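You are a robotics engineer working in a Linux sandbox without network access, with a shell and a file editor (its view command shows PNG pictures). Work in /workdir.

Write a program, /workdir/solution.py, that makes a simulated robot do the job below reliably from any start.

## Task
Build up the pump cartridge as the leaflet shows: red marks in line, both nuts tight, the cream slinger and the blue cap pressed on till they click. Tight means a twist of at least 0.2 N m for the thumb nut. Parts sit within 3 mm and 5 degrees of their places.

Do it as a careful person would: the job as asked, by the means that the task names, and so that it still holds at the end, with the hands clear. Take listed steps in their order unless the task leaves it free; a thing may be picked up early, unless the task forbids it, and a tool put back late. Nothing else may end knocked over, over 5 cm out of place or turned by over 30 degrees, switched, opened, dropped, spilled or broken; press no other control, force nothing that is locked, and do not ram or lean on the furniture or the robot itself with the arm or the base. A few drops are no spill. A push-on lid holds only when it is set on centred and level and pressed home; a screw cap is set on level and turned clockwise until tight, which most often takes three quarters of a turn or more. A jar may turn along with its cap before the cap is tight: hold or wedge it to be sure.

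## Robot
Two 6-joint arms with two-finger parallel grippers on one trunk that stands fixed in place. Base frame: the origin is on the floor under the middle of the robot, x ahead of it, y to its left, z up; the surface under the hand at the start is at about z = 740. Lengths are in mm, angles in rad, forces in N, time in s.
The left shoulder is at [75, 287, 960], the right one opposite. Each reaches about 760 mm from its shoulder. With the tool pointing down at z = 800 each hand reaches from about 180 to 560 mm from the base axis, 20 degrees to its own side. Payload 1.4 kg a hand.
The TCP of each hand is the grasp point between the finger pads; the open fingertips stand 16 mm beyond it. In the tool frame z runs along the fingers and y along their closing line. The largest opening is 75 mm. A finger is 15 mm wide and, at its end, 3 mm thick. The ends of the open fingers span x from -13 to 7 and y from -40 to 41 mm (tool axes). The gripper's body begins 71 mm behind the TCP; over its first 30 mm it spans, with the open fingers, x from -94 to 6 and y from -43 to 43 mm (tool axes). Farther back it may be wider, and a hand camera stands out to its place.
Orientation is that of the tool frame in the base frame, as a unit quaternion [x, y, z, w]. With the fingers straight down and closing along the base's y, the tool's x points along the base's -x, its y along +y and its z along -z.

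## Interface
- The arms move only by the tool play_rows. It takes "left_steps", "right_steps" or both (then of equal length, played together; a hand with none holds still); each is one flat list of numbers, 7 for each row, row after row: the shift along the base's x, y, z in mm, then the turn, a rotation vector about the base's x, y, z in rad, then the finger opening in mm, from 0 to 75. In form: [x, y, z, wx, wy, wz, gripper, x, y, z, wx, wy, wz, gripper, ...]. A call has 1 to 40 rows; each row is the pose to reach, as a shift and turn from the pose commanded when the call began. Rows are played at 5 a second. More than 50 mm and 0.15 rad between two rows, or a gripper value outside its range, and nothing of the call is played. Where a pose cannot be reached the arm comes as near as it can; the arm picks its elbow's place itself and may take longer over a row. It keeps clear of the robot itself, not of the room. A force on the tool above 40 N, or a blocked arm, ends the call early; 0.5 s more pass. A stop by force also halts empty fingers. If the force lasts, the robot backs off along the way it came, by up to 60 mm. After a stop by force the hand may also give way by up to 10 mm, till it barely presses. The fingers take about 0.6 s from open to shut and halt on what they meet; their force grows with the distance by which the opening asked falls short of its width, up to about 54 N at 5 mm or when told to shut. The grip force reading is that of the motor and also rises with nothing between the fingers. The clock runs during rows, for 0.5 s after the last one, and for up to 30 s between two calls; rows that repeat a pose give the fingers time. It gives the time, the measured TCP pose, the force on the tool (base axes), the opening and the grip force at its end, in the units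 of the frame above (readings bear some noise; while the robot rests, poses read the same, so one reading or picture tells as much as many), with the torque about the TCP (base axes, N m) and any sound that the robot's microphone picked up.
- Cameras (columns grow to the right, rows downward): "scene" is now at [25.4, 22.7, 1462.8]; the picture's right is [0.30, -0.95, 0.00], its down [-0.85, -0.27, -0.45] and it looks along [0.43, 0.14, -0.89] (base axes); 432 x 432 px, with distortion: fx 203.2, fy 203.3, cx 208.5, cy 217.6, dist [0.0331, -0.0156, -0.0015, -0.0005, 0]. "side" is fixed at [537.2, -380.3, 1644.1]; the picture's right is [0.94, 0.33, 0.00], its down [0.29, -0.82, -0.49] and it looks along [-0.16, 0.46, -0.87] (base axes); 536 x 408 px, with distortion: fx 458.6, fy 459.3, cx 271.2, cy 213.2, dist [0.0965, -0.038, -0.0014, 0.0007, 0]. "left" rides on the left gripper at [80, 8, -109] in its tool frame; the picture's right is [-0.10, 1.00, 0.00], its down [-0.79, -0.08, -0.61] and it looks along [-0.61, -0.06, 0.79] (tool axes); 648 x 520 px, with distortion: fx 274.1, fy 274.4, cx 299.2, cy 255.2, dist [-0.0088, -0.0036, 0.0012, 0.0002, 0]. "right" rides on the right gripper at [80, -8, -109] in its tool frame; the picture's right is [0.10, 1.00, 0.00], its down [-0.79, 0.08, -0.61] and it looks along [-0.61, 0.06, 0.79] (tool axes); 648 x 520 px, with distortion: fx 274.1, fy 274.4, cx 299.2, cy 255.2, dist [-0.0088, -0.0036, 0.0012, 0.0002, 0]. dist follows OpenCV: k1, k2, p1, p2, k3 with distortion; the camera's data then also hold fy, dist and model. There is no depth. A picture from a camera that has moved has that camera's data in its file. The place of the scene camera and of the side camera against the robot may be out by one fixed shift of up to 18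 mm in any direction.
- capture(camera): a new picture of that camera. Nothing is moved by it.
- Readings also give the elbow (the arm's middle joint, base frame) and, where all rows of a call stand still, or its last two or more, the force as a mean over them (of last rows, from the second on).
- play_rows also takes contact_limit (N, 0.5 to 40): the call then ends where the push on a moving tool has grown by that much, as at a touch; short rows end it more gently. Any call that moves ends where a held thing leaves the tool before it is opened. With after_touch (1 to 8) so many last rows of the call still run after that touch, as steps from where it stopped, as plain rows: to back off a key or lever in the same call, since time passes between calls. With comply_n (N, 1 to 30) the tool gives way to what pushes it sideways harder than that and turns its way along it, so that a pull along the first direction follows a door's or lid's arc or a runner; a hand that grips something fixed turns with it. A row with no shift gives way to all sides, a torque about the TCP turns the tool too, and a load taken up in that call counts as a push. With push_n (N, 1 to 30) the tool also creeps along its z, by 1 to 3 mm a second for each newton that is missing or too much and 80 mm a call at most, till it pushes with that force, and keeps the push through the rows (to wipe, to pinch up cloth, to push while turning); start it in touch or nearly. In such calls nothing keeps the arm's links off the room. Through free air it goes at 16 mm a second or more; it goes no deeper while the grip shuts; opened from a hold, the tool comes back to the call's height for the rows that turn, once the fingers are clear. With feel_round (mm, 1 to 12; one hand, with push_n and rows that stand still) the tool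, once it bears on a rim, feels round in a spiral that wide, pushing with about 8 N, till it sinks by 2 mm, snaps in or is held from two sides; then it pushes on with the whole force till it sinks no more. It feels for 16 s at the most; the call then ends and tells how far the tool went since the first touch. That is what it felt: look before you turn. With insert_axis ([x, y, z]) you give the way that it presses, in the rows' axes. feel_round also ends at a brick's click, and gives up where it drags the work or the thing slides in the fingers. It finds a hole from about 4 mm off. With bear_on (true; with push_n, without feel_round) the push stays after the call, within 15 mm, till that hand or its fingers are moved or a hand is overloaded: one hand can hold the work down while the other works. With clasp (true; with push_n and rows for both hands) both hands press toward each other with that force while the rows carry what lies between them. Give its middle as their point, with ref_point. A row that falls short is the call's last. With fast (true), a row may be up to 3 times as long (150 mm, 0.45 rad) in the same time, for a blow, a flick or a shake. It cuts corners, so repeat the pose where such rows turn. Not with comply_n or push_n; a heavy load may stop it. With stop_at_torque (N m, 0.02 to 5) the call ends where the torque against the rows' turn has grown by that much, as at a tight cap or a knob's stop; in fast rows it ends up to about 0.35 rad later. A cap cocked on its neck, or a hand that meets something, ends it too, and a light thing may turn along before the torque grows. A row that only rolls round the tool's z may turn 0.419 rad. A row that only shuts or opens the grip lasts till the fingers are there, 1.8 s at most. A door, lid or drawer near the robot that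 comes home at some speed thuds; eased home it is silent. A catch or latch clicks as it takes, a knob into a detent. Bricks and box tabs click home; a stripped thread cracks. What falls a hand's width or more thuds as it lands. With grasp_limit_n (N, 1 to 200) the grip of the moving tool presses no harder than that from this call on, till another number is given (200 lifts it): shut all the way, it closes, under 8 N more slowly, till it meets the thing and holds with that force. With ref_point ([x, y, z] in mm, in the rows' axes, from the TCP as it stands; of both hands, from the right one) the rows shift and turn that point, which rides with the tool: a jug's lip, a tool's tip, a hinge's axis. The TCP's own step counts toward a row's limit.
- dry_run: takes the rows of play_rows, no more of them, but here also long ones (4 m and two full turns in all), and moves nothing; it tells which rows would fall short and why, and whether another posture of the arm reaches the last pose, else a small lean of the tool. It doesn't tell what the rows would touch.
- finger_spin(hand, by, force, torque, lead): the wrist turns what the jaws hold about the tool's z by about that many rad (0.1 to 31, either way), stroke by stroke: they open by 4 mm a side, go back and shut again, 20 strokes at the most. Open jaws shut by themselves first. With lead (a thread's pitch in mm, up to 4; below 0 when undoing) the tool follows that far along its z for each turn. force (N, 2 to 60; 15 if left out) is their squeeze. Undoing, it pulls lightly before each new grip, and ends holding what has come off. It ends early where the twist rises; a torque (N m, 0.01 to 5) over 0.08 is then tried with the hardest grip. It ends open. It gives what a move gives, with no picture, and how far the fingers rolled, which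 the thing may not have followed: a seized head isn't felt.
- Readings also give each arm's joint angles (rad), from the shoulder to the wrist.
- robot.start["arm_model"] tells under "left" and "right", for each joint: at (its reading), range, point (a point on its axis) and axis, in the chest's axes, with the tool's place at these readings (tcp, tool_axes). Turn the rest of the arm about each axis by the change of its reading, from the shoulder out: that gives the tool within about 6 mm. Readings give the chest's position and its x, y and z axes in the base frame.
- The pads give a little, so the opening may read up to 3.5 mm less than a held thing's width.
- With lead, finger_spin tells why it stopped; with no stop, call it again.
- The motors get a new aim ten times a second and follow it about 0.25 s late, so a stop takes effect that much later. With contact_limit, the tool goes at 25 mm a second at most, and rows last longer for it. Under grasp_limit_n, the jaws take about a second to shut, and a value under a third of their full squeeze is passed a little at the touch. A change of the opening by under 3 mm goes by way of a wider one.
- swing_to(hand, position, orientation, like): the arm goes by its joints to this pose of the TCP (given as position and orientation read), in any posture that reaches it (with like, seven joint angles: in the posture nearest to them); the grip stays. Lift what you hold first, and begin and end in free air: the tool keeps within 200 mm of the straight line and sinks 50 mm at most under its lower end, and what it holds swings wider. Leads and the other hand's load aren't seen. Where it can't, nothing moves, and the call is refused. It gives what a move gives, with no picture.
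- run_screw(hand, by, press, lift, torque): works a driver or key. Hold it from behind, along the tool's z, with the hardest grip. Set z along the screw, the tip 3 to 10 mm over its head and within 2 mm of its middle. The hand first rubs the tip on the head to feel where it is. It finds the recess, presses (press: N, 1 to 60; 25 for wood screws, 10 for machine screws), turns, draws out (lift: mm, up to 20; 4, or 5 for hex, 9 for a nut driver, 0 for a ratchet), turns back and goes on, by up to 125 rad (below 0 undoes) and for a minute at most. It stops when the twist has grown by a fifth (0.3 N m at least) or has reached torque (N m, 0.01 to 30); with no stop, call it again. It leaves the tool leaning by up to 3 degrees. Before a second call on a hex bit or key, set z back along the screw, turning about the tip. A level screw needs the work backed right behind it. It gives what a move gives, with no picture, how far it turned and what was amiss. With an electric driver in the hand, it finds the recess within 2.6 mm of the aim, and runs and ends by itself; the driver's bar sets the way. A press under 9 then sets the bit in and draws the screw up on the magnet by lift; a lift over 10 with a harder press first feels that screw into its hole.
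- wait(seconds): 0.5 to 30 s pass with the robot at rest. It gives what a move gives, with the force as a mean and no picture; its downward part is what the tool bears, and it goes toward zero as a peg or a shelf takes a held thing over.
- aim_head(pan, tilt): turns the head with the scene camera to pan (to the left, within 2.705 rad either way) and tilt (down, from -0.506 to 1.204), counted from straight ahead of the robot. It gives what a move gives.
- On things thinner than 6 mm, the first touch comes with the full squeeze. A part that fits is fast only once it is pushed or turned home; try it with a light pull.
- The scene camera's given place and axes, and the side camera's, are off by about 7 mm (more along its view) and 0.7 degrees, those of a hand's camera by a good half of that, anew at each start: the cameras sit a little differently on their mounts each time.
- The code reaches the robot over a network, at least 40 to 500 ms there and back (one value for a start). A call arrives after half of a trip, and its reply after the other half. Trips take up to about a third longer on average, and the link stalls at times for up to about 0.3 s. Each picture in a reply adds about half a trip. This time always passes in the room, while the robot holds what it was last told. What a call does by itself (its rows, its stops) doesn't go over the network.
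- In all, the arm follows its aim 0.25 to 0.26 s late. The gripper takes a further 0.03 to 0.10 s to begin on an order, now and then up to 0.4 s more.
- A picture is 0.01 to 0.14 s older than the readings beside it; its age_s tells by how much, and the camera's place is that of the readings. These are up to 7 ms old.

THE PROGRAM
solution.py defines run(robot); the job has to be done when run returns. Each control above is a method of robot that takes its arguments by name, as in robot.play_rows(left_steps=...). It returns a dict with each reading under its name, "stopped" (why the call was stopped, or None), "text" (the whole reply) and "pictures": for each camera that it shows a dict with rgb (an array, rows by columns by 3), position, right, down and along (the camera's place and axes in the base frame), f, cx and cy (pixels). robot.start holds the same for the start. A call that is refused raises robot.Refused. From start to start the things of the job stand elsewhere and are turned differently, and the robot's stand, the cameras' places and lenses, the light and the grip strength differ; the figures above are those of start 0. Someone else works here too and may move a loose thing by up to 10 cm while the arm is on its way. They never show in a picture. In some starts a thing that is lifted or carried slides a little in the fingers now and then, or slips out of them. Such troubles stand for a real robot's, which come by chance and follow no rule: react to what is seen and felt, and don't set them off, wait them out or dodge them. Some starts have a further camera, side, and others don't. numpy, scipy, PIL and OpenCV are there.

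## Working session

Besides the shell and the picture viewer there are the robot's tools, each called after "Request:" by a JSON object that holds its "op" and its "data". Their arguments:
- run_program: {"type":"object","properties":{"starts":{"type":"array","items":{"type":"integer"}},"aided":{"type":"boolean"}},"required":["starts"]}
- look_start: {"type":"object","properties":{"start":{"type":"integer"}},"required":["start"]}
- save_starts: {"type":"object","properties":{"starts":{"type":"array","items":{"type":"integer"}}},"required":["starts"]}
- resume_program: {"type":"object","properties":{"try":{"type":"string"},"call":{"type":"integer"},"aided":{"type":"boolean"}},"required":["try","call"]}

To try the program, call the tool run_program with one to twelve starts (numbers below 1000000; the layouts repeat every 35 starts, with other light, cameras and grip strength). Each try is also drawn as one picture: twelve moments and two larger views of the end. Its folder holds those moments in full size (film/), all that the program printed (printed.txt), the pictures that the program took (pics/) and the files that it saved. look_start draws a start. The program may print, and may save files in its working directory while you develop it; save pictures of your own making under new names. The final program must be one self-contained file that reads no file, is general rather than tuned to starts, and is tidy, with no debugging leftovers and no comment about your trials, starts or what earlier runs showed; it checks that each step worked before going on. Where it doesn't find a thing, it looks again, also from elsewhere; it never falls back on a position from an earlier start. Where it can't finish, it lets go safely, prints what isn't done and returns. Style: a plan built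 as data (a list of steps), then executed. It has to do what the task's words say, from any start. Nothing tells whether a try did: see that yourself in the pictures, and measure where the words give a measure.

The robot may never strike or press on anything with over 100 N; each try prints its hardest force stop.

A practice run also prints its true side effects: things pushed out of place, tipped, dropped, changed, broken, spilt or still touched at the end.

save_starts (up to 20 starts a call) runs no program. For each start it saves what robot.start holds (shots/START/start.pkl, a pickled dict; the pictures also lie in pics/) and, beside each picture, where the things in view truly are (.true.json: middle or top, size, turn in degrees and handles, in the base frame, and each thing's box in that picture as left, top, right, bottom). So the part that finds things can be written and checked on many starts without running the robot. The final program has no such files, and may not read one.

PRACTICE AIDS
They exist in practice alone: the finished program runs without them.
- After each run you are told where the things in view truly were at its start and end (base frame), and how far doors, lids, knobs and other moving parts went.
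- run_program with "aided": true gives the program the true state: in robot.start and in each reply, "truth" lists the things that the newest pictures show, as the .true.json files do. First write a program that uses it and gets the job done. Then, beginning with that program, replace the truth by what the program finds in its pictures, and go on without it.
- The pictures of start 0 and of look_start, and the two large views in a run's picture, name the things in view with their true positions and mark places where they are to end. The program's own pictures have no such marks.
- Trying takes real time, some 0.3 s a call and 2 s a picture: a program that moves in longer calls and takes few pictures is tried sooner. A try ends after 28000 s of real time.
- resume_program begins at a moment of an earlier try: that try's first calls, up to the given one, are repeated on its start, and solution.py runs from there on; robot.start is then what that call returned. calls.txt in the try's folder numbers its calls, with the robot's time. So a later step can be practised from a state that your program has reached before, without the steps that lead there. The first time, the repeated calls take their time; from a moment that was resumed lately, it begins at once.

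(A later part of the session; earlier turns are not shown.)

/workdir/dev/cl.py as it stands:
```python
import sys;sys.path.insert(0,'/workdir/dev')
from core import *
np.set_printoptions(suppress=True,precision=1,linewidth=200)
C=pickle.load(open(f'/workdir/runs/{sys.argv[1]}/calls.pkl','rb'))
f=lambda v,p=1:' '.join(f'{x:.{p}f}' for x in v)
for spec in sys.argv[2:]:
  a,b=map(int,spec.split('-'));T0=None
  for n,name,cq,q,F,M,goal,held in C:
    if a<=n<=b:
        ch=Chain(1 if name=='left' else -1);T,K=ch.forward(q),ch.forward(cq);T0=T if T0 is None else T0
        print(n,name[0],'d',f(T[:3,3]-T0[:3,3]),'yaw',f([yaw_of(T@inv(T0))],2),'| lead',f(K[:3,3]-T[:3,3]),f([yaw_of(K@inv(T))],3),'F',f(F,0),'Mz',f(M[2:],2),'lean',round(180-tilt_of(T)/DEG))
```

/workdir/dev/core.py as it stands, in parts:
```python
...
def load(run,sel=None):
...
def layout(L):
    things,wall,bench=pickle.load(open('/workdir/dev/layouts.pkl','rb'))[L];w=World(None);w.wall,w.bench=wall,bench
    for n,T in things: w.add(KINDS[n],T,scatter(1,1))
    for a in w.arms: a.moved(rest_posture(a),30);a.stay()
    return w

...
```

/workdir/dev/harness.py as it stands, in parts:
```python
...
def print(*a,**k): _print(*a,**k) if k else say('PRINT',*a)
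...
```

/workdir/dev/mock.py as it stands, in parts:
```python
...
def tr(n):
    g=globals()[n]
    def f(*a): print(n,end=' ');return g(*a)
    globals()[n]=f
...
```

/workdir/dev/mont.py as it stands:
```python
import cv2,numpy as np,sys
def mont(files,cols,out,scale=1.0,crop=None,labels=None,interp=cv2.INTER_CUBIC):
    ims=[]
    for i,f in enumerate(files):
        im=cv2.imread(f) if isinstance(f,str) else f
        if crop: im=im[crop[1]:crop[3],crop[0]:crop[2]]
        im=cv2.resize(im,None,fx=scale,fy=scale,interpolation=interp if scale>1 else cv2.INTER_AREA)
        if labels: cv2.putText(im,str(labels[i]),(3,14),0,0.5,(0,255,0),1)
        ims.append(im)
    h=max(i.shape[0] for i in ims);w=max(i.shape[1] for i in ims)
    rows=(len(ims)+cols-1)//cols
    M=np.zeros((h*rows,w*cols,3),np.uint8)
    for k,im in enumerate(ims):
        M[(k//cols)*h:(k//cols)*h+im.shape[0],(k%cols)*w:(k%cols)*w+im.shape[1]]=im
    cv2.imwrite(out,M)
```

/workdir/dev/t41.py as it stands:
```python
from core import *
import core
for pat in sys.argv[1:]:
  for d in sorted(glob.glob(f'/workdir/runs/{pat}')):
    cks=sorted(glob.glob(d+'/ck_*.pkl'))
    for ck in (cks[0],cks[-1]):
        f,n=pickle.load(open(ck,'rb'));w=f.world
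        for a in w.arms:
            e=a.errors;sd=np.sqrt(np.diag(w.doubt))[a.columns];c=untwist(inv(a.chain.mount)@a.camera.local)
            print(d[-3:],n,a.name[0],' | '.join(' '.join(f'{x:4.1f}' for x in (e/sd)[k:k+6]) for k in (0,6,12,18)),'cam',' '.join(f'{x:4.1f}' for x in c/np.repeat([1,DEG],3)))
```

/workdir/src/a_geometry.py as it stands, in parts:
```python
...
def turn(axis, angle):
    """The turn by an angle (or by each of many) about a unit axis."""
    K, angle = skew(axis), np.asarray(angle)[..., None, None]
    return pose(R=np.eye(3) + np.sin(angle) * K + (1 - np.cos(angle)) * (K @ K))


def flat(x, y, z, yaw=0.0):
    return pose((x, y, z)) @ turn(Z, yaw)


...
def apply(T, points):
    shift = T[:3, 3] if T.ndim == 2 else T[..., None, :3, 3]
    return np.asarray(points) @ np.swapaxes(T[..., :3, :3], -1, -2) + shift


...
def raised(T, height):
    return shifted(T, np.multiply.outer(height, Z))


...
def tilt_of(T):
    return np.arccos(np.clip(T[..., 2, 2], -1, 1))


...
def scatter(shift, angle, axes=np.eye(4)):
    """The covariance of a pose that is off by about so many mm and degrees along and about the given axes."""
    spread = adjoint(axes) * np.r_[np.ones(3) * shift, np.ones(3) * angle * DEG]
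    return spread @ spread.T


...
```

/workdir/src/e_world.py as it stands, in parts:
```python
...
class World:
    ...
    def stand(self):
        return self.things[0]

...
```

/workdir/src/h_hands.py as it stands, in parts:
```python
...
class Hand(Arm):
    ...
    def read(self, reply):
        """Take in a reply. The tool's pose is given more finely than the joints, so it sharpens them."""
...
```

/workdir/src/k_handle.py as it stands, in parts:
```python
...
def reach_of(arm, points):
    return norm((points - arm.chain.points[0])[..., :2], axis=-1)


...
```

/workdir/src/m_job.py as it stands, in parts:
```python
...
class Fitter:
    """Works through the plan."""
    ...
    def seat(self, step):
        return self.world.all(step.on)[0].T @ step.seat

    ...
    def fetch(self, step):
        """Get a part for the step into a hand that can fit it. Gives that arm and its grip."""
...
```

```bash
cd /workdir/dev; W=170 ./lg 030_start155 280 616 'middle|improv|close_on|PRINT|!!|choose' | head -70; cat /tmp/o1
```

```text
 285 choose_grip middle plate at [424 625 763] cost inf 
 285 improvised middle plate 0.8 open 75 lean 1 at [7 0 -2] across [0 -1 0] [4.7s]
 287 see l middle plate q=0.27 n=384 d=185 [0 0 0 0 0 0]
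 287 PRINT trying again: the middle plate is not where it was
 289 find_nested middle plate 0 
 301 identify [317.5 477.5 775] middle plate -0.07 tilt 0 proof 0 
 307 identify [317.5 525 749] middle plate -0.10 tilt 0 proof 0 
 307 identify [317.5 532.5 775] middle plate -0.06 tilt 16 proof 0 
 313 identify [317.5 580 775] middle plate -0.15 tilt 0 proof 0 
 313 identify [317.5 587.5 775] middle plate -0.05 tilt 15 proof 0 
 319 identify [317.5 630 775] middle plate -0.12 tilt 1 proof 0 
 319 seek middle plate [] true [([672.0, 474.0, 757.0], 80.0, 24)] [13.1s]
 351 identify [680 482.5 749] middle plate 0.45 tilt 15 proof 0 [1.2s]
 357 identify [670 475 762] middle plate 0.14 tilt 15 proof 0 [1.1s]
 357 choose_grip middle plate at [668 477 753] cost inf 
 357 improvised middle plate 1.3 open 45 lean 57 at [3 20 8] across [0 1 -0.3] [3.8s]
 359 see l middle plate q=0.22 n=489 d=183 [0 0 0 0 0 0]
 359 PRINT trying again: the middle plate is not where it was
 360 find_nested middle plate 0 
 366 identify [670 475 762] middle plate 0.33 tilt 15 proof 0 [1.2s]
 372 identify [672.5 472.5 762] middle plate 0.24 tilt 1 proof 0 [1.2s]
 372 identify [687.5 527.5 749] middle plate 0.04 tilt 1 proof 0 [1.1s]
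 378 identify [672.5 480 762] middle plate 0.17 tilt 1 proof 0 [1.2s]
 378 identify [652.5 422.5 775] middle plate 0.02 tilt 0 proof 0 [1.0s]
 384 identify [667.5 470 762] middle plate 0.29 tilt 15 proof 0 [1.0s]
 384 identify [747.5 412.5 762] middle plate -0.14 tilt 0 proof 0 
 390 identify [772.5 370 775] middle plate -0.36 tilt 0 proof 0 
 396 identify [672.5 475 762] middle plate 0.38 tilt 18 proof 0 
 402 identify [670 475 762] middle plate 0.20 tilt 1 proof 0 [1.1s]
 402 identify [667.5 420 762] middle plate 0.18 tilt 1 proof 0 
 408 identify [670 467.5 762] middle plate 0.17 tilt 0 proof 0 [1.0s]
 408 identify [675 530 762] middle plate 0.01 tilt 16 proof 0 
 414 identify [662.5 482.5 762] middle plate 0.19 tilt 16 proof 0 [1.3s]
 414 identify [620 452.5 775] middle plate 0.01 tilt 1 proof 0 [1.2s]
 420 identify [665 472.5 762] middle plate 0.30 tilt 15 proof 0 [1.0s]
 420 seek middle plate [] true [([672.0, 474.0, 757.0], 80.0, 24)] [34.7s]
 452 identify [680 482.5 749] middle plate 0.42 tilt 15 proof 0 [1.1s]
 458 identify [672.5 475 762] middle plate 0.30 tilt 1 proof 0 [1.3s]
 458 identify [637.5 447.5 775] middle plate 0.28 tilt 17 proof 0 [1.3s]
 464 identify [675 475 762] middle plate 0.27 tilt 17 proof 0 [1.0s]
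 464 identify [435 -400 775] middle plate -0.15 tilt 0 proof 0 
 470 identify [432.5 -342.5 775] middle plate -0.11 tilt 28 proof 0 
 476 identify [475 -367.5 775] middle plate -0.12 tilt 1 proof 0 
 476 choose_grip middle plate at [674 475 755] cost inf 
 476 improvised middle plate 1.6 open 74 lean 57 at [-26 0 6] across [0.3 0.9 0.1] [3.1s]
 478 see l middle plate q=0.17 n=462 d=205 [0 0 0 0 0 0]
 478 PRINT trying again: the middle plate is not where it was
 481 find_nested middle plate 0 
 487 identify [680 467.5 749] middle plate 0.27 tilt 0 proof 0 [1.2s]
 493 identify [670 472.5 762] middle plate 0.21 tilt 2 proof 0 [1.0s]
 493 identify [655 517.5 775] middle plate 0.02 tilt 0 proof 0 [1.1s]
 499 identify [667.5 470 762] middle plate 0.19 tilt 1 proof 0 
 499 identify [625 470 775] middle plate 0.01 tilt 1 proof 0 [1.4s]
 505 identify [670 472.5 762] middle plate 0.21 tilt 15 proof 0 
 505 identify [710 515 749] middle plate -0.02 tilt 0 proof 0 
 511 identify [672.5 482.5 762] middle plate 0.03 tilt 2 proof 0 [1.2s]
 517 identify [667.5 475 762] middle plate 0.39 tilt 15 proof 0 
 523 identify [670 475 762] middle plate 0.22 tilt 0 proof 0 [1.1s]
 523 identify [635 520 775] middle plate 0.10 tilt 16 proof 0 [1.1s]
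 529 identify [667.5 482.5 762] middle plate 0.24 tilt 22 proof 0 [1.0s]
 529 identify [702.5 432.5 749] middle plate 0.06 tilt 1 proof 0 
 535 identify [670 470 762] middle plate 0.13 tilt 19 proof 0 [1.2s]
 535 identify [692.5 525 762] middle plate 0.09 tilt 0 proof 0 
 541 identify [670 482.5 762] middle plate 0.11 tilt 17 proof 0 [1.2s]
 541 seek middle plate [] true [([672.0, 474.0, 757.0], 80.0, 24)] [35.0s]
 573 identify [680 482.5 749] middle plate 0.44 tilt 15 proof 0 [1.2s]
 579 identify [672.5 475 762] middle plate 0.26 tilt 0 proof 0 [1.1s]
 579 identify [640 442.5 775] middle plate 0.26 tilt 17 proof 0 [1.2s]
 585 identify [675 475 749] middle plate 0.28 tilt 15 proof 0 [1.1s]
 585 identify [440 -400 775] middle plate -0.15 tilt 0 proof 0 
143 0.77 0.84 0.71 0.7 | 0.66 0.87 0.81 0.77 | 23 close 9 med 2.8 stand 2.0 -0.0; thumb nut?; thumb nut?; slinger?; blue cap? 39
144 0.73 0.76 0.73 0.59 | 0.71 0.88 0.81 0.64 | 23 close 14 med 1.6 stand 1.8 -0.6; thumb nut?; thumb nut?; slinger?; blue cap? 43
149 0.64 0.73 0.65 0.52 | 0.57 0.86 0.8 0.66 | 24 close 12 med 2.0 stand 1.4 0.8; thumb nut?; thumb nut?; slinger?; blue cap?; red valve? 45
152 0.71 0.69 0.7 0.55 | 0.7 0.79 0.86 0.73 | 24 close 4 med 2.9 stand 3.0 0.2; end cover e=9 tilt 13/13; tall rotor e=8 tilt 31/32; thumb nut?; thumb nut?; slinger?; blue cap?; red valve? 33
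```

```bash
cd /workdir/dev; W=170 ./lg 030_start171 300 351 'middle|improv|close_on|PRINT|!!|choose' | head -40;  W=170 ./lg 030_start143 205 260 'middle|improv|close_on|PRINT|!!|choose|set_down' | head -40
```

```text
 308 choose_grip middle plate at [646 642 741] cost inf 
 308 improvised middle plate 8.2 open 67 lean 46 at [-26 -5 18] across [-0.9 0.3 -0.2] [3.8s]
 310 see l middle plate q=0.76 n=373 d=194 [-8.3 1.8 -0.5 0 0 0.9]
 312 see l middle plate q=0.74 n=386 d=172 [0 0.1 -0.5 0 0 0]
 315 close_on TROUBLE the fingers shut to 0.0 mm and missed the middle plate
 315 PRINT trying again: the fingers shut to 0.0 mm and missed the middle plate
 318 find_nested middle plate 0 
 324 identify [657.5 642.5 749] middle plate 0.67 tilt 0 proof 0 
 324 seek middle plate [(array([659., 643., 745]), 0)] true [([676.0, 635.0, 745.0], -10.0, 0)] [2.6s]
 324 choose_grip middle plate at [659 643 740] cost inf 
 324 improvised middle plate inf open 47 lean 28 at [74 -22 24] across [-0.8 -0.4 0.5] [3.5s]
 324 PRINT trying again: no hand can get at it
 325 find_nested middle plate 0 
 331 identify [657.5 642.5 749] middle plate 0.57 tilt 0 proof 0 
 331 seek middle plate [(array([656., 643., 745]), 0)] true [([676.0, 635.0, 745.0], -10.0, 0)] [2.6s]
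 331 choose_grip middle plate at [656 643 740] cost inf 
 331 improvised middle plate 6.0 open 56 lean 48 at [-26 13 12] across [-0.9 0.4 -0.1] [2.9s]
 333 see l middle plate q=0.74 n=432 d=184 [1.2 0.7 -0.4 0 0 -0.2]
 335 see l middle plate q=0.68 n=457 d=160 [2.3 -0.3 0.1 0.1 -0.1 -0.4]
 337 close_on 43.4 of 0.0 
 338 !! play_rows stopped in row 7 (left hand): the held thing left the tool; the commanded pose is now the measured one ['stopped in row 7 (left hand): the held thing le
 338 PRINT trying again: stopped in row 7 (left hand): the held thing left the tool; the commanded pose is now the measured one
 340 find_nested middle plate 0 
 346 identify [667.5 640 749] middle plate 0.52 tilt 1 proof 0 
 346 seek middle plate [(array([670., 639., 745]), 1)] true [([686.0, 632.0, 745.0], -12.0, 0)] [2.6s]
 346 choose_grip middle plate at [670 639 740] cost inf 
 346 improvised middle plate inf open 16 lean 40 at [-54 -34 33] across [0.7 0.4 0.6] [3.4s]
 346 GAVE UP middle plate Trouble('no hand can get at it')
 214 choose_grip middle plate at [625 595 749] cost inf 
 214 improvised middle plate 2.1 open 65 lean 67 at [32 22 30] across [0 0.1 -1] [4.3s]
 216 see l middle plate q=0.64 n=663 d=206 [-1.3 1.6 -1.3 0 -0.3 0.1]
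 218 see l middle plate q=0.64 n=728 d=182 [0 0 0.2 0 0 -0.4]
 221 close_on TROUBLE the fingers shut to 0.0 mm and missed the middle plate
 221 PRINT trying again: the fingers shut to 0.0 mm and missed the middle plate
 224 find_nested middle plate 0 
 230 identify [642.5 592.5 749] middle plate 0.36 tilt 14 proof 0 
 236 identify [640 590 749] middle plate 0.61 tilt 14 proof 0 
 236 seek middle plate [(array([635., 594., 752]), 14)] true [([646.0, 592.0, 752.0], 103.0, 15)] [5.5s]
 236 choose_grip middle plate at [634 594 748] cost inf 
 236 improvised middle plate 2.7 open 40 lean 55 at [-40 -18 14] across [-0.3 -0.3 -0.9] [4.2s]
 238 see l middle plate q=0.67 n=760 d=189 [-0.7 -0.1 -0.6 0 0.3 0.3]
 240 see l middle plate q=0.60 n=845 d=163 [-0.2 -0.1 0.1 0 -0.1 0.2]
 242 close_on 11.4 of 0.0 
 244 see l middle plate q=0.00 n=894 d=142 [0 0 0 0 0 0]
 244 choose_grip middle plate at [340 190 748] cost 0.86 left w=60.0 lean=14 
 244 choose_grip middle plate at [340 189 748] cost 0.86 left w=60.0 lean=14 
 244 choose_grip middle plate at [340 190 748] cost 0.89 left w=60.0 lean=14 
 244 choose_grip middle plate at [340 190 748] cost 0.86 left w=60.0 lean=14 
 244 choose_grip middle plate at [348 287 748] cost 0.86 left w=60.0 lean=14 
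 244 choose_grip middle plate at [347 286 748] cost 0.86 left w=60.0 lean=14 
 244 choose_grip middle plate at [347 287 748] cost 1.30 left w=60.0 lean=15 
 244 choose_grip middle plate at [348 287 748] cost 0.86 left w=60.0 lean=14 
 244 choose_grip middle plate at [441 497 763] cost 1.05 left w=60.0 lean=14 
 244 choose_grip middle plate at [441 498 763] cost 1.05 left w=60.0 lean=14 
 244 choose_grip middle plate at [442 496 763] cost 1.21 left w=60.0 lean=14 
 244 choose_grip middle plate at [442 496 763] cost 1.12 left w=60.0 lean=14 
 244 choose_grip middle plate at [464 532 763] cost 2.17 left w=60.0 lean=15 
 244 choose_grip middle plate at [464 532 763] cost 1.31 left w=60.0 lean=15 
 244 choose_grip middle plate at [465 531 763] cost 1.76 left w=60.0 lean=16 
 244 choose_grip middle plate at [464 531 763] cost 1.31 left w=60.0 lean=14 
 250 set_down [375 223 773] 
 250 find_nested middle plate 0 
 256 identify [337.5 190 749] middle plate 0.70 tilt 1 proof 0 
 256 seek middle plate [(array([339., 189., 746]), 1)] true [([348.0, 190.0, 745.0], 7.0, 0)] [2.9s]
 256 choose_grip middle plate at [339 189 741] cost 0.62 left w=60.0 lean=1 
 258 see l middle plate q=0.71 n=721 d=184 [-1 0.5 -0.9 0 0 0.1]
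 260 see l middle plate q=0.65 n=797 d=164 [0.6 0 -0.5 0 0 0]
```

```bash
cd /workdir/dev; cat t33.py; ls ../shots | tr '\n' ' '; cat > t55.py <<'E'
import json,glob,numpy as np
for L in range(35):
    seen={}
    for f in glob.glob(f'/workdir/shots/{L}/pics/*.true.json'):
        j=json.load(open(f));j=j if isinstance(j,list) else j.get('things',j)
        for t in j: seen[t['name'],tuple(np.round(np.array(t['centre'])/10))]=t
    out=[]
    for t in seen.values():
        c=np.array(t['centre']);r=min(np.hypot(c[0]-60,c[1]-s*300) for s in (1,-1))
        if r>590 or t['tilt']>10 and any(k in t['name'] for k in ('plate','ring','cover')): out.append(f"{t['name']} r={r:.0f} z={c[2]-740:.0f} t={t['tilt']}")
    print(L,len(seen),'; '.join(out))
E
python t55.py; cat /tmp/o1 | tail -8
```

```text
from core import *
R=[]
for L in map(int,sys.argv[2:]):
    w=layout(L)
    for st in PLAN:
        c=[(min(picking(a,t,t.T).cost.min() for a in w.arms),k,t) for k,t in enumerate(w.all(st.kind))]
        if not c: continue
        c,_,t=min(c);a=by_nearness(w,t.centre)[0]
        if c>9:
            t0=time.time();gs=improvised(a,t);t0=time.time()-t0
            if not len(gs): print(L,t.kind.name,'none');continue
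            g=gs[0];T=t.T@g.G;R.append((L,[(h.kind.name,h.T) for h in w.things],t.centre,T,g.opening))
            print(L,t.kind.name,'r',round(reach_of(a,t.centre)),f'cost {g.cost:.1f} hold {hold_cost(t.kind,g.G[None],gs.opening[:1])[0]:.1f} gap {hand_gap(T[None],g.opening-12,g.opening,w.obstacles(t))[0]:.1f} open {g.opening:.0f} lean {180-tilt_of(T)/DEG:.0f} roll {np.arcsin(T[2,1])/DEG:.0f}',apply(g.G,PAD).round(),g.G[:3,1].round(1),f'{t0:.0f}s',flush=True)
        w.things.remove(t)
pickle.dump(R,open(sys.argv[1],'wb'))
0 1 10 11 12 13 130 14 15 156 16 17 171 18 19 2 20 21 22 23 24 25 26 27 28 29 3 30 31 32 33 34 35 36 4 5 6 7 70 8 9 0 16 middle plate r=446 z=14 t=13; thin stator ring r=306 z=20 t=14
1 16 end cover r=609 z=18 t=15; short rotor r=611 z=22 t=0; short vane r=612 z=8 t=0
2 16 
3 16 thick stator ring r=274 z=23 t=14; middle plate r=646 z=14 t=18; tall rotor r=644 z=26 t=0; short vane r=689 z=8 t=0
4 16 middle plate r=723 z=15 t=12; thin stator ring r=588 z=22 t=16; tall rotor r=631 z=24 t=34; bearing bush r=617 z=8 t=0
5 16 tall rotor r=596 z=26 t=0; short rotor r=609 z=37 t=0
6 16 end cover r=542 z=20 t=19
7 16 cartridge stand r=614 z=54 t=0; middle plate r=646 z=14 t=10; thin stator ring r=390 z=17 t=17
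8 16 
9 16 middle plate r=366 z=15 t=12; end cover r=546 z=15 t=17; tall rotor r=616 z=26 t=0
10 16 thick stator ring r=343 z=19 t=13; short rotor r=651 z=15 t=119
11 16 short vane r=592 z=8 t=0; bearing bush r=631 z=8 t=0
12 16 thin stator ring r=348 z=18 t=12; end cover r=547 z=14 t=13
13 16 thin stator ring r=355 z=17 t=17; short vane r=618 z=8 t=0
14 16 cartridge stand r=600 z=54 t=0; thin stator ring r=600 z=23 t=0; short vane r=689 z=8 t=0
15 16 middle plate r=636 z=17 t=24; tall rotor r=686 z=26 t=0
16 16 thin stator ring r=679 z=17 t=10; bearing bush r=608 z=8 t=0
17 16 thin stator ring r=347 z=16 t=16; short rotor r=606 z=30 t=32
18 16 thick stator ring r=442 z=23 t=18; thin stator ring r=641 z=17 t=10; short rotor r=603 z=37 t=0
19 16 thick stator ring r=337 z=21 t=13; tall rotor r=659 z=24 t=32
20 16 middle plate r=624 z=5 t=0; thin stator ring r=404 z=17 t=18
21 16 middle plate r=519 z=18 t=14
22 16 middle plate r=656 z=13 t=17; short vane r=611 z=8 t=0
23 16 middle plate r=666 z=15 t=11; short rotor r=721 z=22 t=0; bearing bush r=657 z=8 t=0
24 16 end cover r=600 z=14 t=9
25 16 
26 16 thick stator ring r=183 z=19 t=17; thin stator ring r=327 z=22 t=16
27 16 middle plate r=550 z=13 t=12; thin stator ring r=667 z=17 t=19; end cover r=414 z=15 t=18; short rotor r=632 z=29 t=27
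28 16 thin stator ring r=426 z=20 t=14
29 16 middle plate r=531 z=13 t=16; tall rotor r=626 z=26 t=0; short rotor r=632 z=22 t=0
30 16 thin stator ring r=277 z=21 t=15; short vane r=611 z=8 t=0
31 16 middle plate r=687 z=5 t=0; tall rotor r=637 z=24 t=32; bearing bush r=592 z=8 t=0
32 16 thin stator ring r=347 z=22 t=23; short rotor r=601 z=30 t=37; bearing bush r=606 z=8 t=0
33 16 thin stator ring r=390 z=18 t=12; short rotor r=627 z=22 t=0
34 16 
143 0.77 0.84 0.71 0.7 | 0.66 0.87 0.81 0.77 | 23 close 9 med 2.8 stand 2.0 -0.0; thumb nut?; thumb nut?; slinger?; blue cap? 39
144 0.73 0.76 0.73 0.59 | 0.71 0.88 0.81 0.64 | 23 close 14 med 1.6 stand 1.8 -0.6; thumb nut?; thumb nut?; slinger?; blue cap? 43
149 0.64 0.73 0.65 0.52 | 0.57 0.86 0.8 0.66 | 24 close 12 med 2.0 stand 1.4 0.8; thumb nut?; thumb nut?; slinger?; blue cap?; red valve? 45
152 0.71 0.69 0.7 0.55 | 0.7 0.79 0.86 0.73 | 24 close 4 med 2.9 stand 3.0 0.2; end cover e=9 tilt 13/13; tall rotor e=8 tilt 31/32; thumb nut?; thumb nut?; slinger?; blue cap?; red valve? 33
```

```bash
cd /workdir/dev; W=170 ./lg 030_start163 680 722 'slinger|improv|close_on|PRINT|!!|choose' | head -40; W=170 ./lg 030_start163 350 385 'vane|improv|close_on|PRINT|!!|choose' | head -40; cat show.py
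```

```text
 691 choose_grip slinger at [695 -24 740] cost 6.03 left w=24.0 lean=54 [3.6s]
 694 see l slinger q=0.82 n=43 d=191 [0.3 -2.3 0.1 0 0 -0.2]
 696 see l slinger q=0.00 n=0 d=166 [0 0 0 0 0 0]
 699 close_on TROUBLE the fingers shut to 0.0 mm and missed the slinger
 699 PRINT trying again: the fingers shut to 0.0 mm and missed the slinger
 702 find_nested slinger 0 
 708 identify [712.5 -27.5 749] slinger 0.62 tilt 0 proof 73 
 708 seek slinger [(array([712., -30., 746]), 0)] true [([715.0, -31.0, 746.0], -88.0, 0)] 
 708 choose_grip slinger at [712 -30 740] cost inf 
 708 improvised slinger inf open 23 lean 49 at [-6 -46 27] across [-0.6 -0.3 -0.7] [2.5s]
 708 PRINT trying again: no hand can get at it
 709 find_nested slinger 0 
 715 identify [710 -27.5 749] slinger 0.65 tilt 0 proof 73 
 715 seek slinger [(array([711., -30., 746]), 0)] true [([715.0, -31.0, 746.0], -88.0, 0)] 
 715 choose_grip slinger at [711 -30 740] cost inf 
 715 improvised slinger inf open 36 lean 40 at [-17 -21 39] across [-0.6 -0.5 -0.6] [2.4s]
 715 PRINT trying again: no hand can get at it
 716 find_nested slinger 0 
 722 identify [712.5 -30 749] slinger 0.61 tilt 0 proof 57 
 722 seek slinger [(array([712., -30., 746]), 0)] true [([715.0, -31.0, 746.0], -88.0, 0)] 
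 722 choose_grip slinger at [712 -30 740] cost inf 
 722 improvised slinger inf open 33 lean 62 at [9 -38 32] across [-0.4 -0.3 -0.9] [2.5s]
 722 GAVE UP slinger Trouble('no hand can get at it')
 351 close_on 2.9 of 4.0 
 354 see r short vane q=0.66 n=10 d=158 [0.5 0 0 0 -1.3 0]
 356 see l short vane q=0.44 n=68 d=192 [0.1 0.3 0.3 0 -0.2 -0.2]
 358 see l short vane q=0.44 n=75 d=170 [-0.2 -0.1 0.3 0.1 0.2 -0.4]
 361 close_on TROUBLE the fingers shut to 8.0 mm and missed the short vane
 361 pass_on TROUBLE the fingers shut to 8.0 mm and missed the short vane
 361 PRINT trying again: the fingers shut to 8.0 mm and missed the short vane
 366 see r short vane q=0.41 n=12 d=158 [-0.1 0 -0.2 0 0.9 0]
 368 see l short vane q=0.49 n=69 d=192 [0.8 0.3 0.9 0.2 0.7 -0.3]
 370 see l short vane q=0.45 n=76 d=168 [0.1 0.2 1.1 0.2 0.9 0.5]
 373 close_on TROUBLE the fingers shut to 8.5 mm and missed the short vane
 373 pass_on TROUBLE the fingers shut to 8.5 mm and missed the short vane
 373 PRINT trying again: the fingers shut to 8.5 mm and missed the short vane
 376 choose_grip short vane at [342 -28 740] cost 1.09 left w=4.0 lean=8 
 376 choose_grip short vane at [342 -28 740] cost 1.09 left w=4.0 lean=8 
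 376 choose_grip short vane at [342 -28 740] cost 1.09 left w=4.0 lean=8 
 376 choose_grip short vane at [342 -28 740] cost 1.09 left w=4.0 lean=8 
 376 choose_grip short vane at [342 -79 740] cost 1.09 left w=4.0 lean=8 
 376 choose_grip short vane at [342 -79 740] cost 1.09 left w=4.0 lean=8 
 376 choose_grip short vane at [342 -79 740] cost 1.09 left w=4.0 lean=8 
 376 choose_grip short vane at [342 -79 740] cost 1.09 left w=4.0 lean=8 
 376 choose_grip short vane at [351 15 740] cost 1.27 left w=4.0 lean=8 
 376 choose_grip short vane at [351 15 740] cost 1.27 left w=4.0 lean=8 
 376 choose_grip short vane at [351 15 740] cost 1.09 left w=4.0 lean=8 
 376 choose_grip short vane at [351 15 740] cost 1.09 left w=4.0 lean=8 
 376 choose_grip short vane at [343 -127 740] cost 1.09 left w=4.0 lean=8 
 376 choose_grip short vane at [343 -127 740] cost 1.09 left w=4.0 lean=8 
 376 choose_grip short vane at [343 -127 740] cost 1.09 left w=4.0 lean=8 
 376 choose_grip short vane at [343 -127 740] cost 1.09 left w=4.0 lean=8 
 382 find_nested short vane 1 
"""show.py run n1 n2 ... [-b box] [-s scale] [-f] : dumps with overlays"""
from core import *
import argparse
a=argparse.ArgumentParser();a.add_argument('run');a.add_argument('n',type=int,nargs='+');a.add_argument('-b',type=int,default=0);a.add_argument('-s',type=float,default=1);a.add_argument('-c',type=int,default=3);a.add_argument('-r',action='store_true');a.add_argument('-p',type=float,nargs=3);a=a.parse_args()
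ims=[]
for n in a.n:
    p=dump(a.run,n);th,name,c=p.things,p.name,p.c
    B=[] if a.r else [(KINDS[k].shape,T) for k,T in th if k!='leaflet' and apply(inv(p.T),T[:3,3])[2]>10 and (p.shows(p.pixels(T[:3,3]),-200))]
    im=draw(p,B,a.s,(a.p or c) if a.b else None,a.b);cv2.putText(im,f'{n} {name}',(4,14),0,.5,(0,255,255),1);ims.append(im)
while len(ims)%a.c and len(ims)>a.c: ims.append(ims[0]*0)
cv2.imwrite('/workdir/v/a.png',np.vstack([np.hstack(ims[i:i+a.c]) for i in range(0,len(ims),a.c)]))
```

```bash
cd /workdir/dev; python show.py '030*163' 694 696 708 356 358 370 -b 140 -s 3; grep -E '^ 69[2-9]' ../runs/030_start163/log.txt | cut -c1-150; python cl.py 030_start163 692-700; python t41.py '030*163'
```

```text
 693    settle l [ 0.1   0.38 -2.07] bias [ 1.3 -0.5  2.  -0.   1.5  1.2]
 694    see l parts tray q=0.50 n=1144 d=173 [ 1.   0.3  0.1 -0.1  0.   0.2]
 694    see l slinger q=0.82 n=43 d=191 [ 0.3 -2.3  0.1  0.  -0.  -0.2]
 695    settle l [-0.21 -0.11  2.52] bias [ 1.3 -0.4  0.4 -0.2  1.6  1.2]
 696    see l parts tray q=0.44 n=1039 d=162 [ 0. -0. -0. -0. -0.  0.]
 696    see l slinger q=0.00 n=0 d=166 [ 0. -0.  0.  0.  0. -0.]
 697    settle l [ 2.78 -0.84  3.34] bias [-0.5 -0.3 -2.2  1.3  9.8  0.6]
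 699 close_on TROUBLE the fingers shut to 0.0 mm and missed the slinger
 699 PRINT trying again: the fingers shut to 0.0 mm and missed the slinger
692 r d 0.0 0.0 0.0 yaw 0.00 | lead -0.8 0.5 1.8 -0.002 F 0 1 -1 Mz 0.01 lean 48
693 l d 373.9 284.2 -384.5 yaw -0.29 | lead 1.2 -0.7 2.9 0.001 F 3 -1 -1 Mz 0.00 lean 57
695 l d 395.1 274.7 -396.2 yaw -0.29 | lead 1.5 -0.4 -0.5 0.001 F 0 -0 0 Mz -0.01 lean 57
697 l d 411.9 268.9 -405.6 yaw -0.29 | lead nan nan nan nan F 0 -0 -1 Mz 0.03 lean 57
698 l d 408.5 268.7 -409.5 yaw -0.29 | lead nan nan nan nan F -3 1 -0 Mz 0.00 lean 57
699 l d 409.7 269.3 -405.4 yaw -0.29 | lead nan nan nan nan F -3 2 1 Mz 0.03 lean 57
700 l d 371.9 281.9 -378.0 yaw -0.29 | lead -1.8 -0.3 -1.0 0.006 F 6 -4 -2 Mz -0.01 lean 57
163 81 l  1.2 -1.3  0.3 -0.4 -2.1 -0.0 |  0.0  1.4 -0.5  1.3  0.5 -1.6 |  0.1 -0.3  0.9  0.5  0.3 -0.1 |  1.5  0.4  0.7  1.9  1.7  1.5 cam  3.0 -3.4 -5.1  0.3  0.3 -0.1
163 81 r -1.3  0.4  0.2  0.8 -2.7  0.3 |  0.7  0.5  1.1 -0.8  1.7 -0.1 |  0.5  0.7  0.3  0.6  0.0 -0.0 |  1.5 -0.1  1.5  2.0  1.8  1.6 cam -0.6  2.1 -6.7  0.0 -0.0 -0.1
163 871 l  1.0 -1.6 -0.0 -0.3 -2.3  0.1 | -0.2  1.2 -0.2  1.3  0.5 -1.6 |  0.1  0.5  0.6  0.5 -0.1 -0.1 |  1.5  0.0  0.7  1.6  1.9  1.6 cam  3.0 -3.2 -5.5  0.4  0.3 -0.1
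163 871 r -1.4  0.3  0.6  0.8 -2.5  0.4 |  0.8  0.8  0.7 -0.8  1.7 -0.1 |  0.2  1.2  0.4  0.6 -0.2 -0.0 |  1.5 -0.3  1.1  1.9  2.0  1.6 cam -0.3  2.1 -6.8 -0.0 -0.1 -0.1
```

View /workdir/v/a.png

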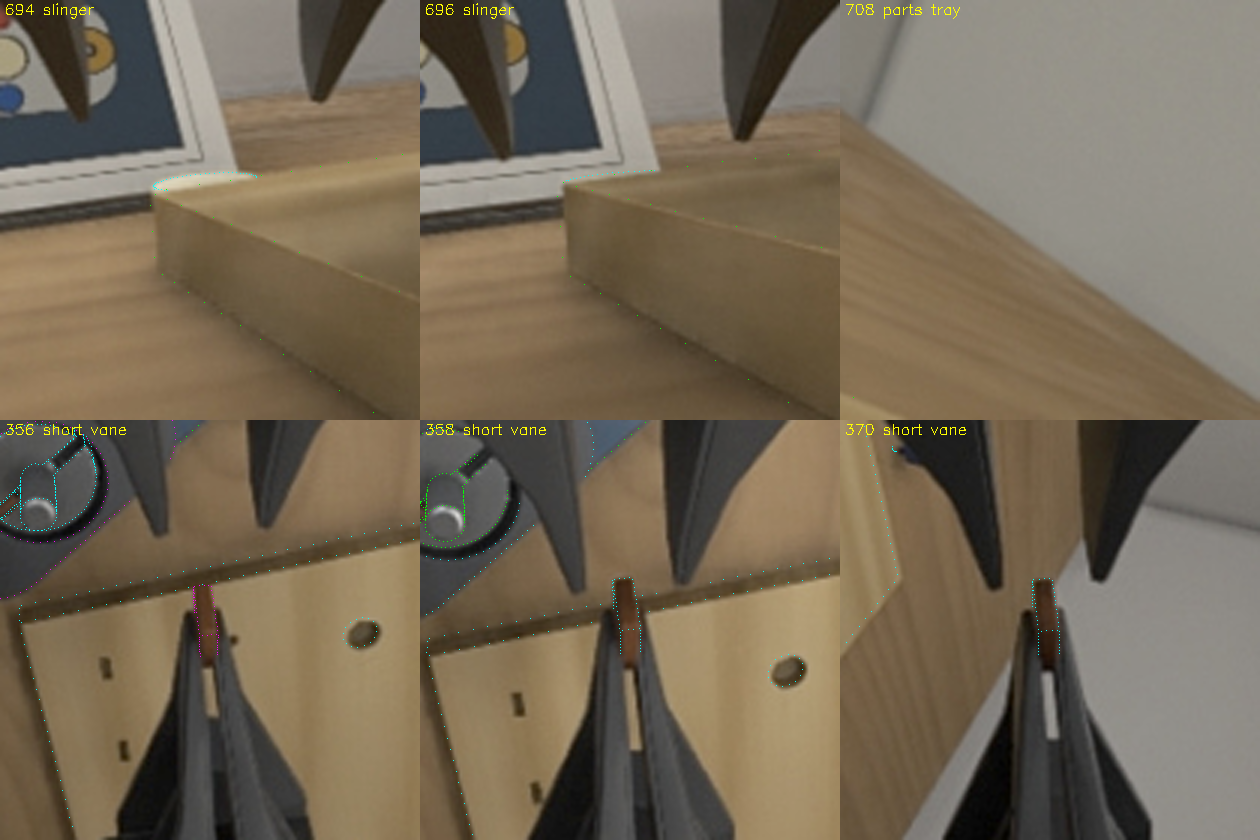

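```bash
cd /workdir/dev; W=190 ./lg 030_start174 343 486 'vane|improv|close_on|PRINT|!!|choose' | grep -v find_nested | head -60
```

```text
 347 identify [255 -50 749] short vane 0.15 tilt 0 proof 0 
 347 seek short vane [(array([647., -326., 749]), 1), (array([252., -36., 742]), 89)] true [([252.0, -338.0, 748.0], 130.0, 0), ([254.0, -38.0, 742.0], -163.0, 90)] [3.5s]
 347 choose_grip short vane at [647 -326 742] cost 7.13 right w=4.0 lean=55 [1.2s]
 347 choose_grip short vane at [249 -29 742] cost inf 
 349 see r short vane q=0.02 n=106 d=177 [0 0 0 0 0 0]
 349 PRINT trying again: the short vane is not where it was
 364 seek short vane [(array([252., -36., 742]), 89)] true [([252.0, -338.0, 748.0], 130.0, 0), ([254.0, -38.0, 742.0], -163.0, 90)] [1.4s]
 364 choose_grip short vane at [249 -29 742] cost inf 
 364 improvised short vane 5.0 open 34 lean 0 at [-5 2 8] across [-0.6 0 -0.8] [2.5s]
 366 see r short vane q=0.57 n=132 d=183 [-1.7 1.3 1.2 5.4 1.7 -4.3]
 368 see r short vane q=0.52 n=149 d=157 [-0.3 0.5 -0.4 -1.1 -0.5 -0.7]
 371 close_on TROUBLE the fingers shut to 0.0 mm and missed the short vane
 371 PRINT trying again: the fingers shut to 0.0 mm and missed the short vane
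 379 identify [262.5 -25 762] short vane 0.00 tilt 0 proof 0 
 385 identify [272.5 -50 762] short vane -0.09 tilt 33 proof 0 
 385 identify [280 -27.5 775] short vane -0.18 tilt 0 proof 0 
 391 identify [247.5 -25 749] short vane 0.51 tilt 89 proof 0 
 391 identify [245 -25 749] short vane 0.30 tilt 91 proof 0 
 397 identify [247.5 -30 749] short vane 0.24 tilt 89 proof 0 
 397 identify [227.5 -15 762] short vane -0.02 tilt 0 proof 0 
 403 identify [240 -25 749] short vane 0.29 tilt 89 proof 0 
 403 seek short vane [(array([242., -23., 742]), 89)] true [([252.0, -338.0, 748.0], 130.0, 0), ([245.0, -23.0, 742.0], -176.0, 90)] [9.4s]
 403 choose_grip short vane at [242 -31 742] cost inf 
 403 improvised short vane 7.1 open 32 lean 0 at [2 3 11] across [1 0 0] [2.6s]
 405 see r short vane q=0.58 n=136 d=181 [0.2 -3.8 2.4 -1.1 1.1 0.6]
 407 see r short vane q=0.62 n=154 d=154 [0.2 -0.6 0.7 -0.2 -0.5 -0.4]
 409 close_on 11.7 of 0.0 
 411 see r short vane q=0.71 n=125 d=137 [2.3 2.6 -2.5 -5.4 0.5 0.6]
 411 choose_grip short vane at [248 24 742] cost inf 
 411 choose_grip short vane at [255 11 742] cost inf 
 411 choose_grip short vane at [251 11 742] cost inf 
 411 choose_grip short vane at [249 12 742] cost inf 
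 411 choose_grip short vane at [291 13 742] cost inf 
 411 choose_grip short vane at [289 15 742] cost inf 
 411 choose_grip short vane at [292 12 742] cost inf 
 411 choose_grip short vane at [290 24 742] cost inf 
 411 choose_grip short vane at [255 -52 742] cost inf 
 411 choose_grip short vane at [249 -50 742] cost inf 
 411 choose_grip short vane at [253 -52 742] cost inf 
 411 choose_grip short vane at [251 -51 742] cost inf 
 411 choose_grip short vane at [249 -115 742] cost inf 
 411 choose_grip short vane at [248 -102 742] cost inf 
 411 choose_grip short vane at [255 -115 742] cost inf 
 411 choose_grip short vane at [253 -116 742] cost inf 
 424 identify [252.5 22.5 749] short vane 0.58 tilt 90 proof 0 
 430 identify [252.5 67.5 762] short vane -0.19 tilt 0 proof 0 
 430 identify [267.5 40 775] short vane -0.20 tilt 0 proof 0 
 436 identify [252.5 25 749] short vane 0.26 tilt 89 proof 0 
 436 identify [237.5 -7.5 775] short vane -0.13 tilt 0 proof 0 
 443 identify [255 17.5 749] short vane 0.27 tilt 93 proof 0 
 443 seek short vane [(array([251., 18., 742]), 90)] true [([252.0, -338.0, 748.0], 130.0, 0), ([256.0, 17.0, 742.0], 34.0, 90)] [7.2s]
 443 choose_grip short vane at [255 12 742] cost inf 
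 443 improvised short vane 5.4 open 34 lean 0 at [-2 2 3] across [0.3 0 1] [2.3s]
 446 see l short vane q=0.66 n=135 d=177 [0.6 0.9 -0.2 0.6 0.2 5.7]
 448 see l short vane q=0.47 n=154 d=153 [-0.4 0 -0.4 0.6 -0.5 -0.2]
 450 close_on 14.3 of 0.0 
 452 see l short vane q=0.71 n=116 d=139 [0.2 0 -5.7 4.8 11.6 -0.9]
 452 choose_grip short vane at [342 367 759] cost inf 
 452 choose_grip short vane at [331 371 759] cost inf 
 452 choose_grip short vane at [345 377 759] cost inf 
```

```bash
cd /workdir/dev; sed -n '1,/^ATTEMPTS=1/p' mock.py > mock_base.txt; cat > mock2.py <<'E'
"""dev: each kind in each of its resting attitudes, fetched by the perfect robot"""
exec(open('/workdir/dev/mock_base.txt').read()+"""
CASES={PIN:[(90,0)],LONG_VANE:[(90,90),(90,0)],SHORT_VANE:[(90,90),(90,0)],WASHER:[(0,0)],NUT:[(180,0),(52,0),(90,0)],BUSH:[(180,0),(70,0),(90,0)],SLINGER:[(180,0),(90,0)],CAP:[(90,0),(180,0)],VALVE:[(90,0),(180,0)],
 TALL_ROTOR:[(32,0),(37,90),(130,0)],SHORT_ROTOR:[(90,0),(90,90),(118,30)]}
for kind,cases in CASES.items():
  if sys.argv[1:] and not any(a in kind.name for a in sys.argv[1:]): continue
  for tilt,spin in cases:
    print('\\\\n##',kind.name,tilt,spin,end=': ')
    for x,y,yaw in ((330,-330,20),(250,-40,130),(480,480,250)):
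        w=layout(2);f=Fitter.__new__(Fitter);f.world=w;f.placed={};f.wishes={};w.lost=[]
        for a in w.arms: a.width=0
        w.things[4:]=[];w.stand.local=flat(400,100,740,yaw);w.things[2].local=flat(560,-150,740);w.things[3].local=flat(560,250,740)
        for st in PLAN:
            if st.kind is kind: break
            t=w.add(st.kind,f.seat(st),scatter(1,1));t.fitted=True;f.placed[st]=t
        T=flat(x,y,740,yaw*DEG)@turn(Y,tilt*DEG)@turn(Z,spin*DEG);w.add(kind,raised(T,740-apply(T,kind.shape.corners)[:,2].min()),scatter(1,1)).proof=99
        try: arm,g=f.fetch(st);print(f'ok {g.cost:.1f} lean {180-tilt_of(f.seat(st)@g.G)/DEG:.0f}',end=' | ',flush=True)
        except Trouble as e: print('FAIL',e,end=' | ',flush=True)
''',core.__dict__)""")
E
python - <<'E'
s=open('/workdir/dev/mock_base.txt').read().replace("for n in ('pass_on','set_down','slide_stand'): tr(n)","for n in ('pass_on','set_down','slide_stand','improvised'): tr(n)").replace("print(n,end=' ')","print(n[:4],end=' ')")
open('/workdir/dev/mock_base.txt','w').write(s)
E
(timeout 560 python mock2.py pin vane washer nut > /tmp/o2 2>&1 &); timeout 560 python mock2.py bush slinger cap valve rotor; cat /tmp/o2; cat /tmp/o1 | tail -8
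```

```text
## bearing bush 180 0: r17 pass l24 ok 0.0 lean 0 | r17 pass l24 ok 0.3 lean 7 | l17 pass r24 ok 1.2 lean 23 | 
## bearing bush 70 0: r24 ok 2.5 lean 41 | r24 pass l24 ok 0.7 lean 15 | l24 ok 1.3 lean 23 | 
## bearing bush 90 0: r24 ok 3.6 lean 60 | r24 pass l24 ok 0.0 lean 0 | l24 ok 2.8 lean 45 | 
## slinger 180 0: r24 pass l24 ok 0.2 lean 8 | r24 pass l24 ok 0.0 lean 0 | l24 pass r24 ok 0.5 lean 22 | 
## slinger 90 0: r24 ok 2.4 lean 60 | r24 pass l24 ok 0.0 lean 0 | l24 ok 1.7 lean 45 | 
## blue cap 90 0: r14 set_ LOSE impr r0 set_ LOSE impr r0 set_ LOSE impr r0 set_ LOSE impr r0 set_ LOSE impr r0 set_ LOSE FAIL no grip was found from which the blue cap can be fitted | l6 pass r14 ok 0.8 lean 15 | l14 ok 2.5 lean 60 | 
## blue cap 180 0: r6 pass l14 ok 0.1 lean 0 | r6 pass l14 ok 1.2 lean 37 | l6 pass r14 ok 1.2 lean 37 | 
## red valve 90 0: r14 ok 2.9 lean 67 | l14 set_ LOSE l6 set_ LOSE l6 set_ LOSE l6 set_ LOSE l6 set_ LOSE l6 set_ LOSE FAIL no grip was found from which the red valve can be fitted | l14 set_ LOSE impr l0 set_ LOSE impr l0 set_ LOSE impr l0 set_ LOSE impr l0 set_ LOSE impr l0 set_ LOSE FAIL no grip was found from which the red valve can be fitted | 
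## red valve 180 0: r6 pass l14 ok 1.3 lean 41 | r6 pass l14 ok 0.1 lean 0 | l6 pass r14 ok 2.2 lean 22 | 
## tall rotor 32 0: r14 ok 0.5 lean 22 | l14 ok 0.5 lean 23 | l14 ok 0.1 lean 0 | 
## tall rotor 37 90: r14 ok 0.5 lean 22 | l14 ok 0.3 lean 15 | l14 ok 0.1 lean 0 | 
## tall rotor 130 0: r42 pass l14 ok 0.1 lean 7 | r42 pass l14 ok 0.0 lean 0 | l42 pass r8 ok 0.5 lean 22 | 
## short rotor 90 0: r12 ok 2.6 lean 67 | r42 pass l12 ok 0.1 lean 7 | l12 ok 2.2 lean 56 | 
## short rotor 90 90: r12 ok 2.3 lean 60 | r42 pass l12 ok 0.1 lean 0 | l12 ok 1.1 lean 38 | 
## short rotor 118 30: r42 pass l12 ok 0.0 lean 0 | r42 pass l12 ok 0.1 lean 8 | l42 pass r12 ok 0.5 lean 23 | 
## dowel pin 90 0: impr r0 set_ LOSE impr LOSE FAIL no hand can get at it | impr r0 set_ LOSE impr LOSE FAIL no hand can get at it | impr l0 set_ LOSE impr LOSE FAIL no hand can get at it | 
## long vane 90 90: impr r0 set_ LOSE impr LOSE FAIL no hand can get at it | impr r0 set_ LOSE impr LOSE FAIL no hand can get at it | impr l0 set_ LOSE impr LOSE FAIL no hand can get at it | 
## long vane 90 0: r4 pass l4 ok 0.4 lean 8 | r4 pass l4 ok 0.5 lean 15 | l4 pass r4 ok 1.2 lean 22 | 
## short vane 90 90: impr r0 set_ LOSE impr LOSE FAIL no hand can get at it | impr r0 set_ LOSE impr LOSE FAIL no hand can get at it | impr l0 set_ LOSE impr LOSE FAIL no hand can get at it | 
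## short vane 90 0: r4 pass l4 ok 1.8 lean 22 | r4 ok 3.5 lean 52 | l4 pass r4 ok 1.8 lean 22 | 
## washer 0 0: r18 set_ impr LOSE FAIL no hand can get at it | l18 ok 0.0 lean 0 | l18 ok 0.0 lean 0 | 
## thumb nut 180 0: r24 set_ LOSE r15 pass l24 ok 0.0 lean 0 | r24 pass l24 ok 0.1 lean 7 | l24 pass r24 ok 0.5 lean 23 | 
## thumb nut 52 0: r24 ok 0.8 lean 30 | l24 ok 1.8 lean 53 | l24 ok 0.1 lean 8 | 
## thumb nut 90 0: r24 ok 2.1 lean 60 | r24 pass l24 ok 0.3 lean 15 | l24 ok 1.4 lean 45 | 155 0.74 0.79 0.74 0.64 | 0.68 0.83 0.8 0.62 | 23 close 5 med 1.4 stand 2.3 -0.3; thumb nut?; thumb nut?; slinger?; blue cap? 37
156 0.65 0.64 0.66 0.71 | 0.68 0.86 0.86 0.69 | 24 close 3 med 2.1 stand 2.2 -0.2; short rotor e=14 tilt 1/0; thumb nut?; thumb nut?; slinger?; blue cap? 32
158 0.84 0.74 0.67 0.76 | 0.73 0.83 0.78 0.68 | 24 close 2 med 1.4 stand 1.5 0.2; thumb nut?; thumb nut?; slinger?; blue cap?; red valve? 33
162 0.65 0.83 0.7 0.71 | 0.64 0.9 0.82 0.65 | 24 close 5 med 2.9 stand 3.7 0.1; thumb nut?; thumb nut?; slinger?; blue cap?; red valve? 29
163 0.64 0.7 0.77 0.67 | 0.67 0.9 0.81 0.66 | 24 close 6 med 4.0 stand 3.7 -0.4; thumb nut?; thumb nut?; slinger?; blue cap?; red valve e=8 tilt 0/180 35
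168 0.78 0.73 0.84 0.7 | 0.17 0.79 0.93 0.78 | 24 close 2 med 1.7 stand 1.2 -0.2; thumb nut?; thumb nut?; slinger?; blue cap? 39
171 0.73 0.6 0.77 0.73 | 0.7 0.85 0.83 0.73 | 24 close 5 med 1.6 stand 2.4 0.2; thumb nut?; thumb nut?; slinger?; blue cap?; red valve? 64
174 0.74 0.69 0.65 0.76 | 0.67 0.83 0.81 0.8 | 24 close 7 med 2.2 stand 0.6 -0.6; thumb nut?; thumb nut?; slinger?; blue cap?; red valve? 60
```

```bash
cd /workdir/dev; cat > t56.py <<'E'
from core import *
import json
for L in range(35):
    w=layout(L);tr=[]
    for f in glob.glob(f'/workdir/shots/{L}/pics/*.true.json'):
        j=json.load(open(f));tr+=[t for t in (j if isinstance(j,list) else j.get('things',j)) if t['tilt']>45 and ('vane' in t['name'] or 'pin' in t['name'])]
    print(L,len(w.things),'; '.join(f'{t.kind.name.split()[-1]} {tilt_of(t.T)/DEG:.0f} r{min(reach_of(a,t.centre) for a in w.arms):.0f}' for t in w.things if t.shape.radius<20 and (tilt_of(t.T)>.5 or min(reach_of(a,t.centre) for a in w.arms)>660)),{(t['name'],t['tilt']) for t in tr} or '',end=' || ')
E
python t56.py; echo; W=200 ./lg 030_start174 0 347 'short vane' | grep -v find_nested | head -20
```

```text
0 24   || 1 24   || 2 24   || 3 24 vane 0 r689  || 4 24 nut 90 r439  || 5 24   || 6 24 valve 0 r715  || 7 24 nut 0 r668; valve 0 r674  || 8 24 nut 92 r505; nut 90 r310  || 9 24 valve 0 r661  || 10 24 nut 90 r604  || 11 24   || 12 24   || 13 24   || 14 24 nut 0 r682; nut 55 r353; cap 0 r689; vane 0 r689  || 15 24 nut 0 r703; slinger 0 r695  || 16 24   || 17 24   || 18 24   || 19 24 nut 88 r302  || 20 23   || 21 24 nut 91 r543  || 22 24   || 23 24 nut 0 r687; slinger 0 r698; cap 0 r671  || 24 24 nut 180 r595; nut 180 r596; valve 93 r254  || 25 24 nut 180 r492; slinger 91 r339  || 26 24   || 27 24 cap 90 r375  || 28 24   || 29 24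   || 30 24   || 31 24 nut 89 r597; cap 0 r703  || 32 24 nut 88 r314; vane 90 r347 {('short vane', 90)} || 33 23 nut 90 r605  || 34 24   || 
 45 identify [647.5 -327.5 749] short vane 0.51 tilt 0 proof 0 
 45 identify [632.5 -320 762] short vane 0.28 tilt 0 proof 0 
 51 identify [605 -305 775] short vane -0.20 tilt 0 proof 0 
 51 identify [622.5 -307.5 775] short vane -0.13 tilt 0 proof 0 [1.0s]
 57 identify [647.5 -325 749] short vane 0.40 tilt 1 proof 0 [2.0s]
 321 choose_grip short vane at [648 -329 740] cost inf 
 321 choose_grip short vane at [647 -326 742] cost inf 
 321 improvised short vane 0.1 open 45 lean 29 at [6 2 9] across [1 0.3 0] [3.1s]
 323 see r short vane q=0.62 n=74 d=177 [0.4 0.5 -0.2 0 0 4.7]
 325 see r short vane q=0.40 n=89 d=153 [-0.1 0.4 -0.5 0.1 0 1.4]
 329 see r short vane q=0.30 n=94 d=138 [2.2 1.2 -0.4 17.7 -3 -3.4]
 329 choose_grip short vane at [283 7 740] cost 6.25 right w=4.0 lean=8 [2.2s]
 329 choose_grip short vane at [283 7 740] cost 6.35 right w=4.0 lean=0 [1.9s]
 329 choose_grip short vane at [283 7 740] cost 6.72 right w=4.0 lean=0 [2.0s]
 329 choose_grip short vane at [283 7 740] cost 6.69 right w=4.0 lean=0 [2.0s]
 329 choose_grip short vane at [249 35 740] cost 5.81 right w=4.0 lean=8 [2.0s]
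 329 choose_grip short vane at [249 35 740] cost 6.22 right w=4.0 lean=8 [2.0s]
 329 choose_grip short vane at [249 35 740] cost 3.29 left w=4.0 lean=23 [1.9s]
 329 choose_grip short vane at [249 35 740] cost 2.84 left w=4.0 lean=30 [1.1s]
 329 choose_grip short vane at [252 -30 740] cost 2.51 left w=4.0 lean=38 
```

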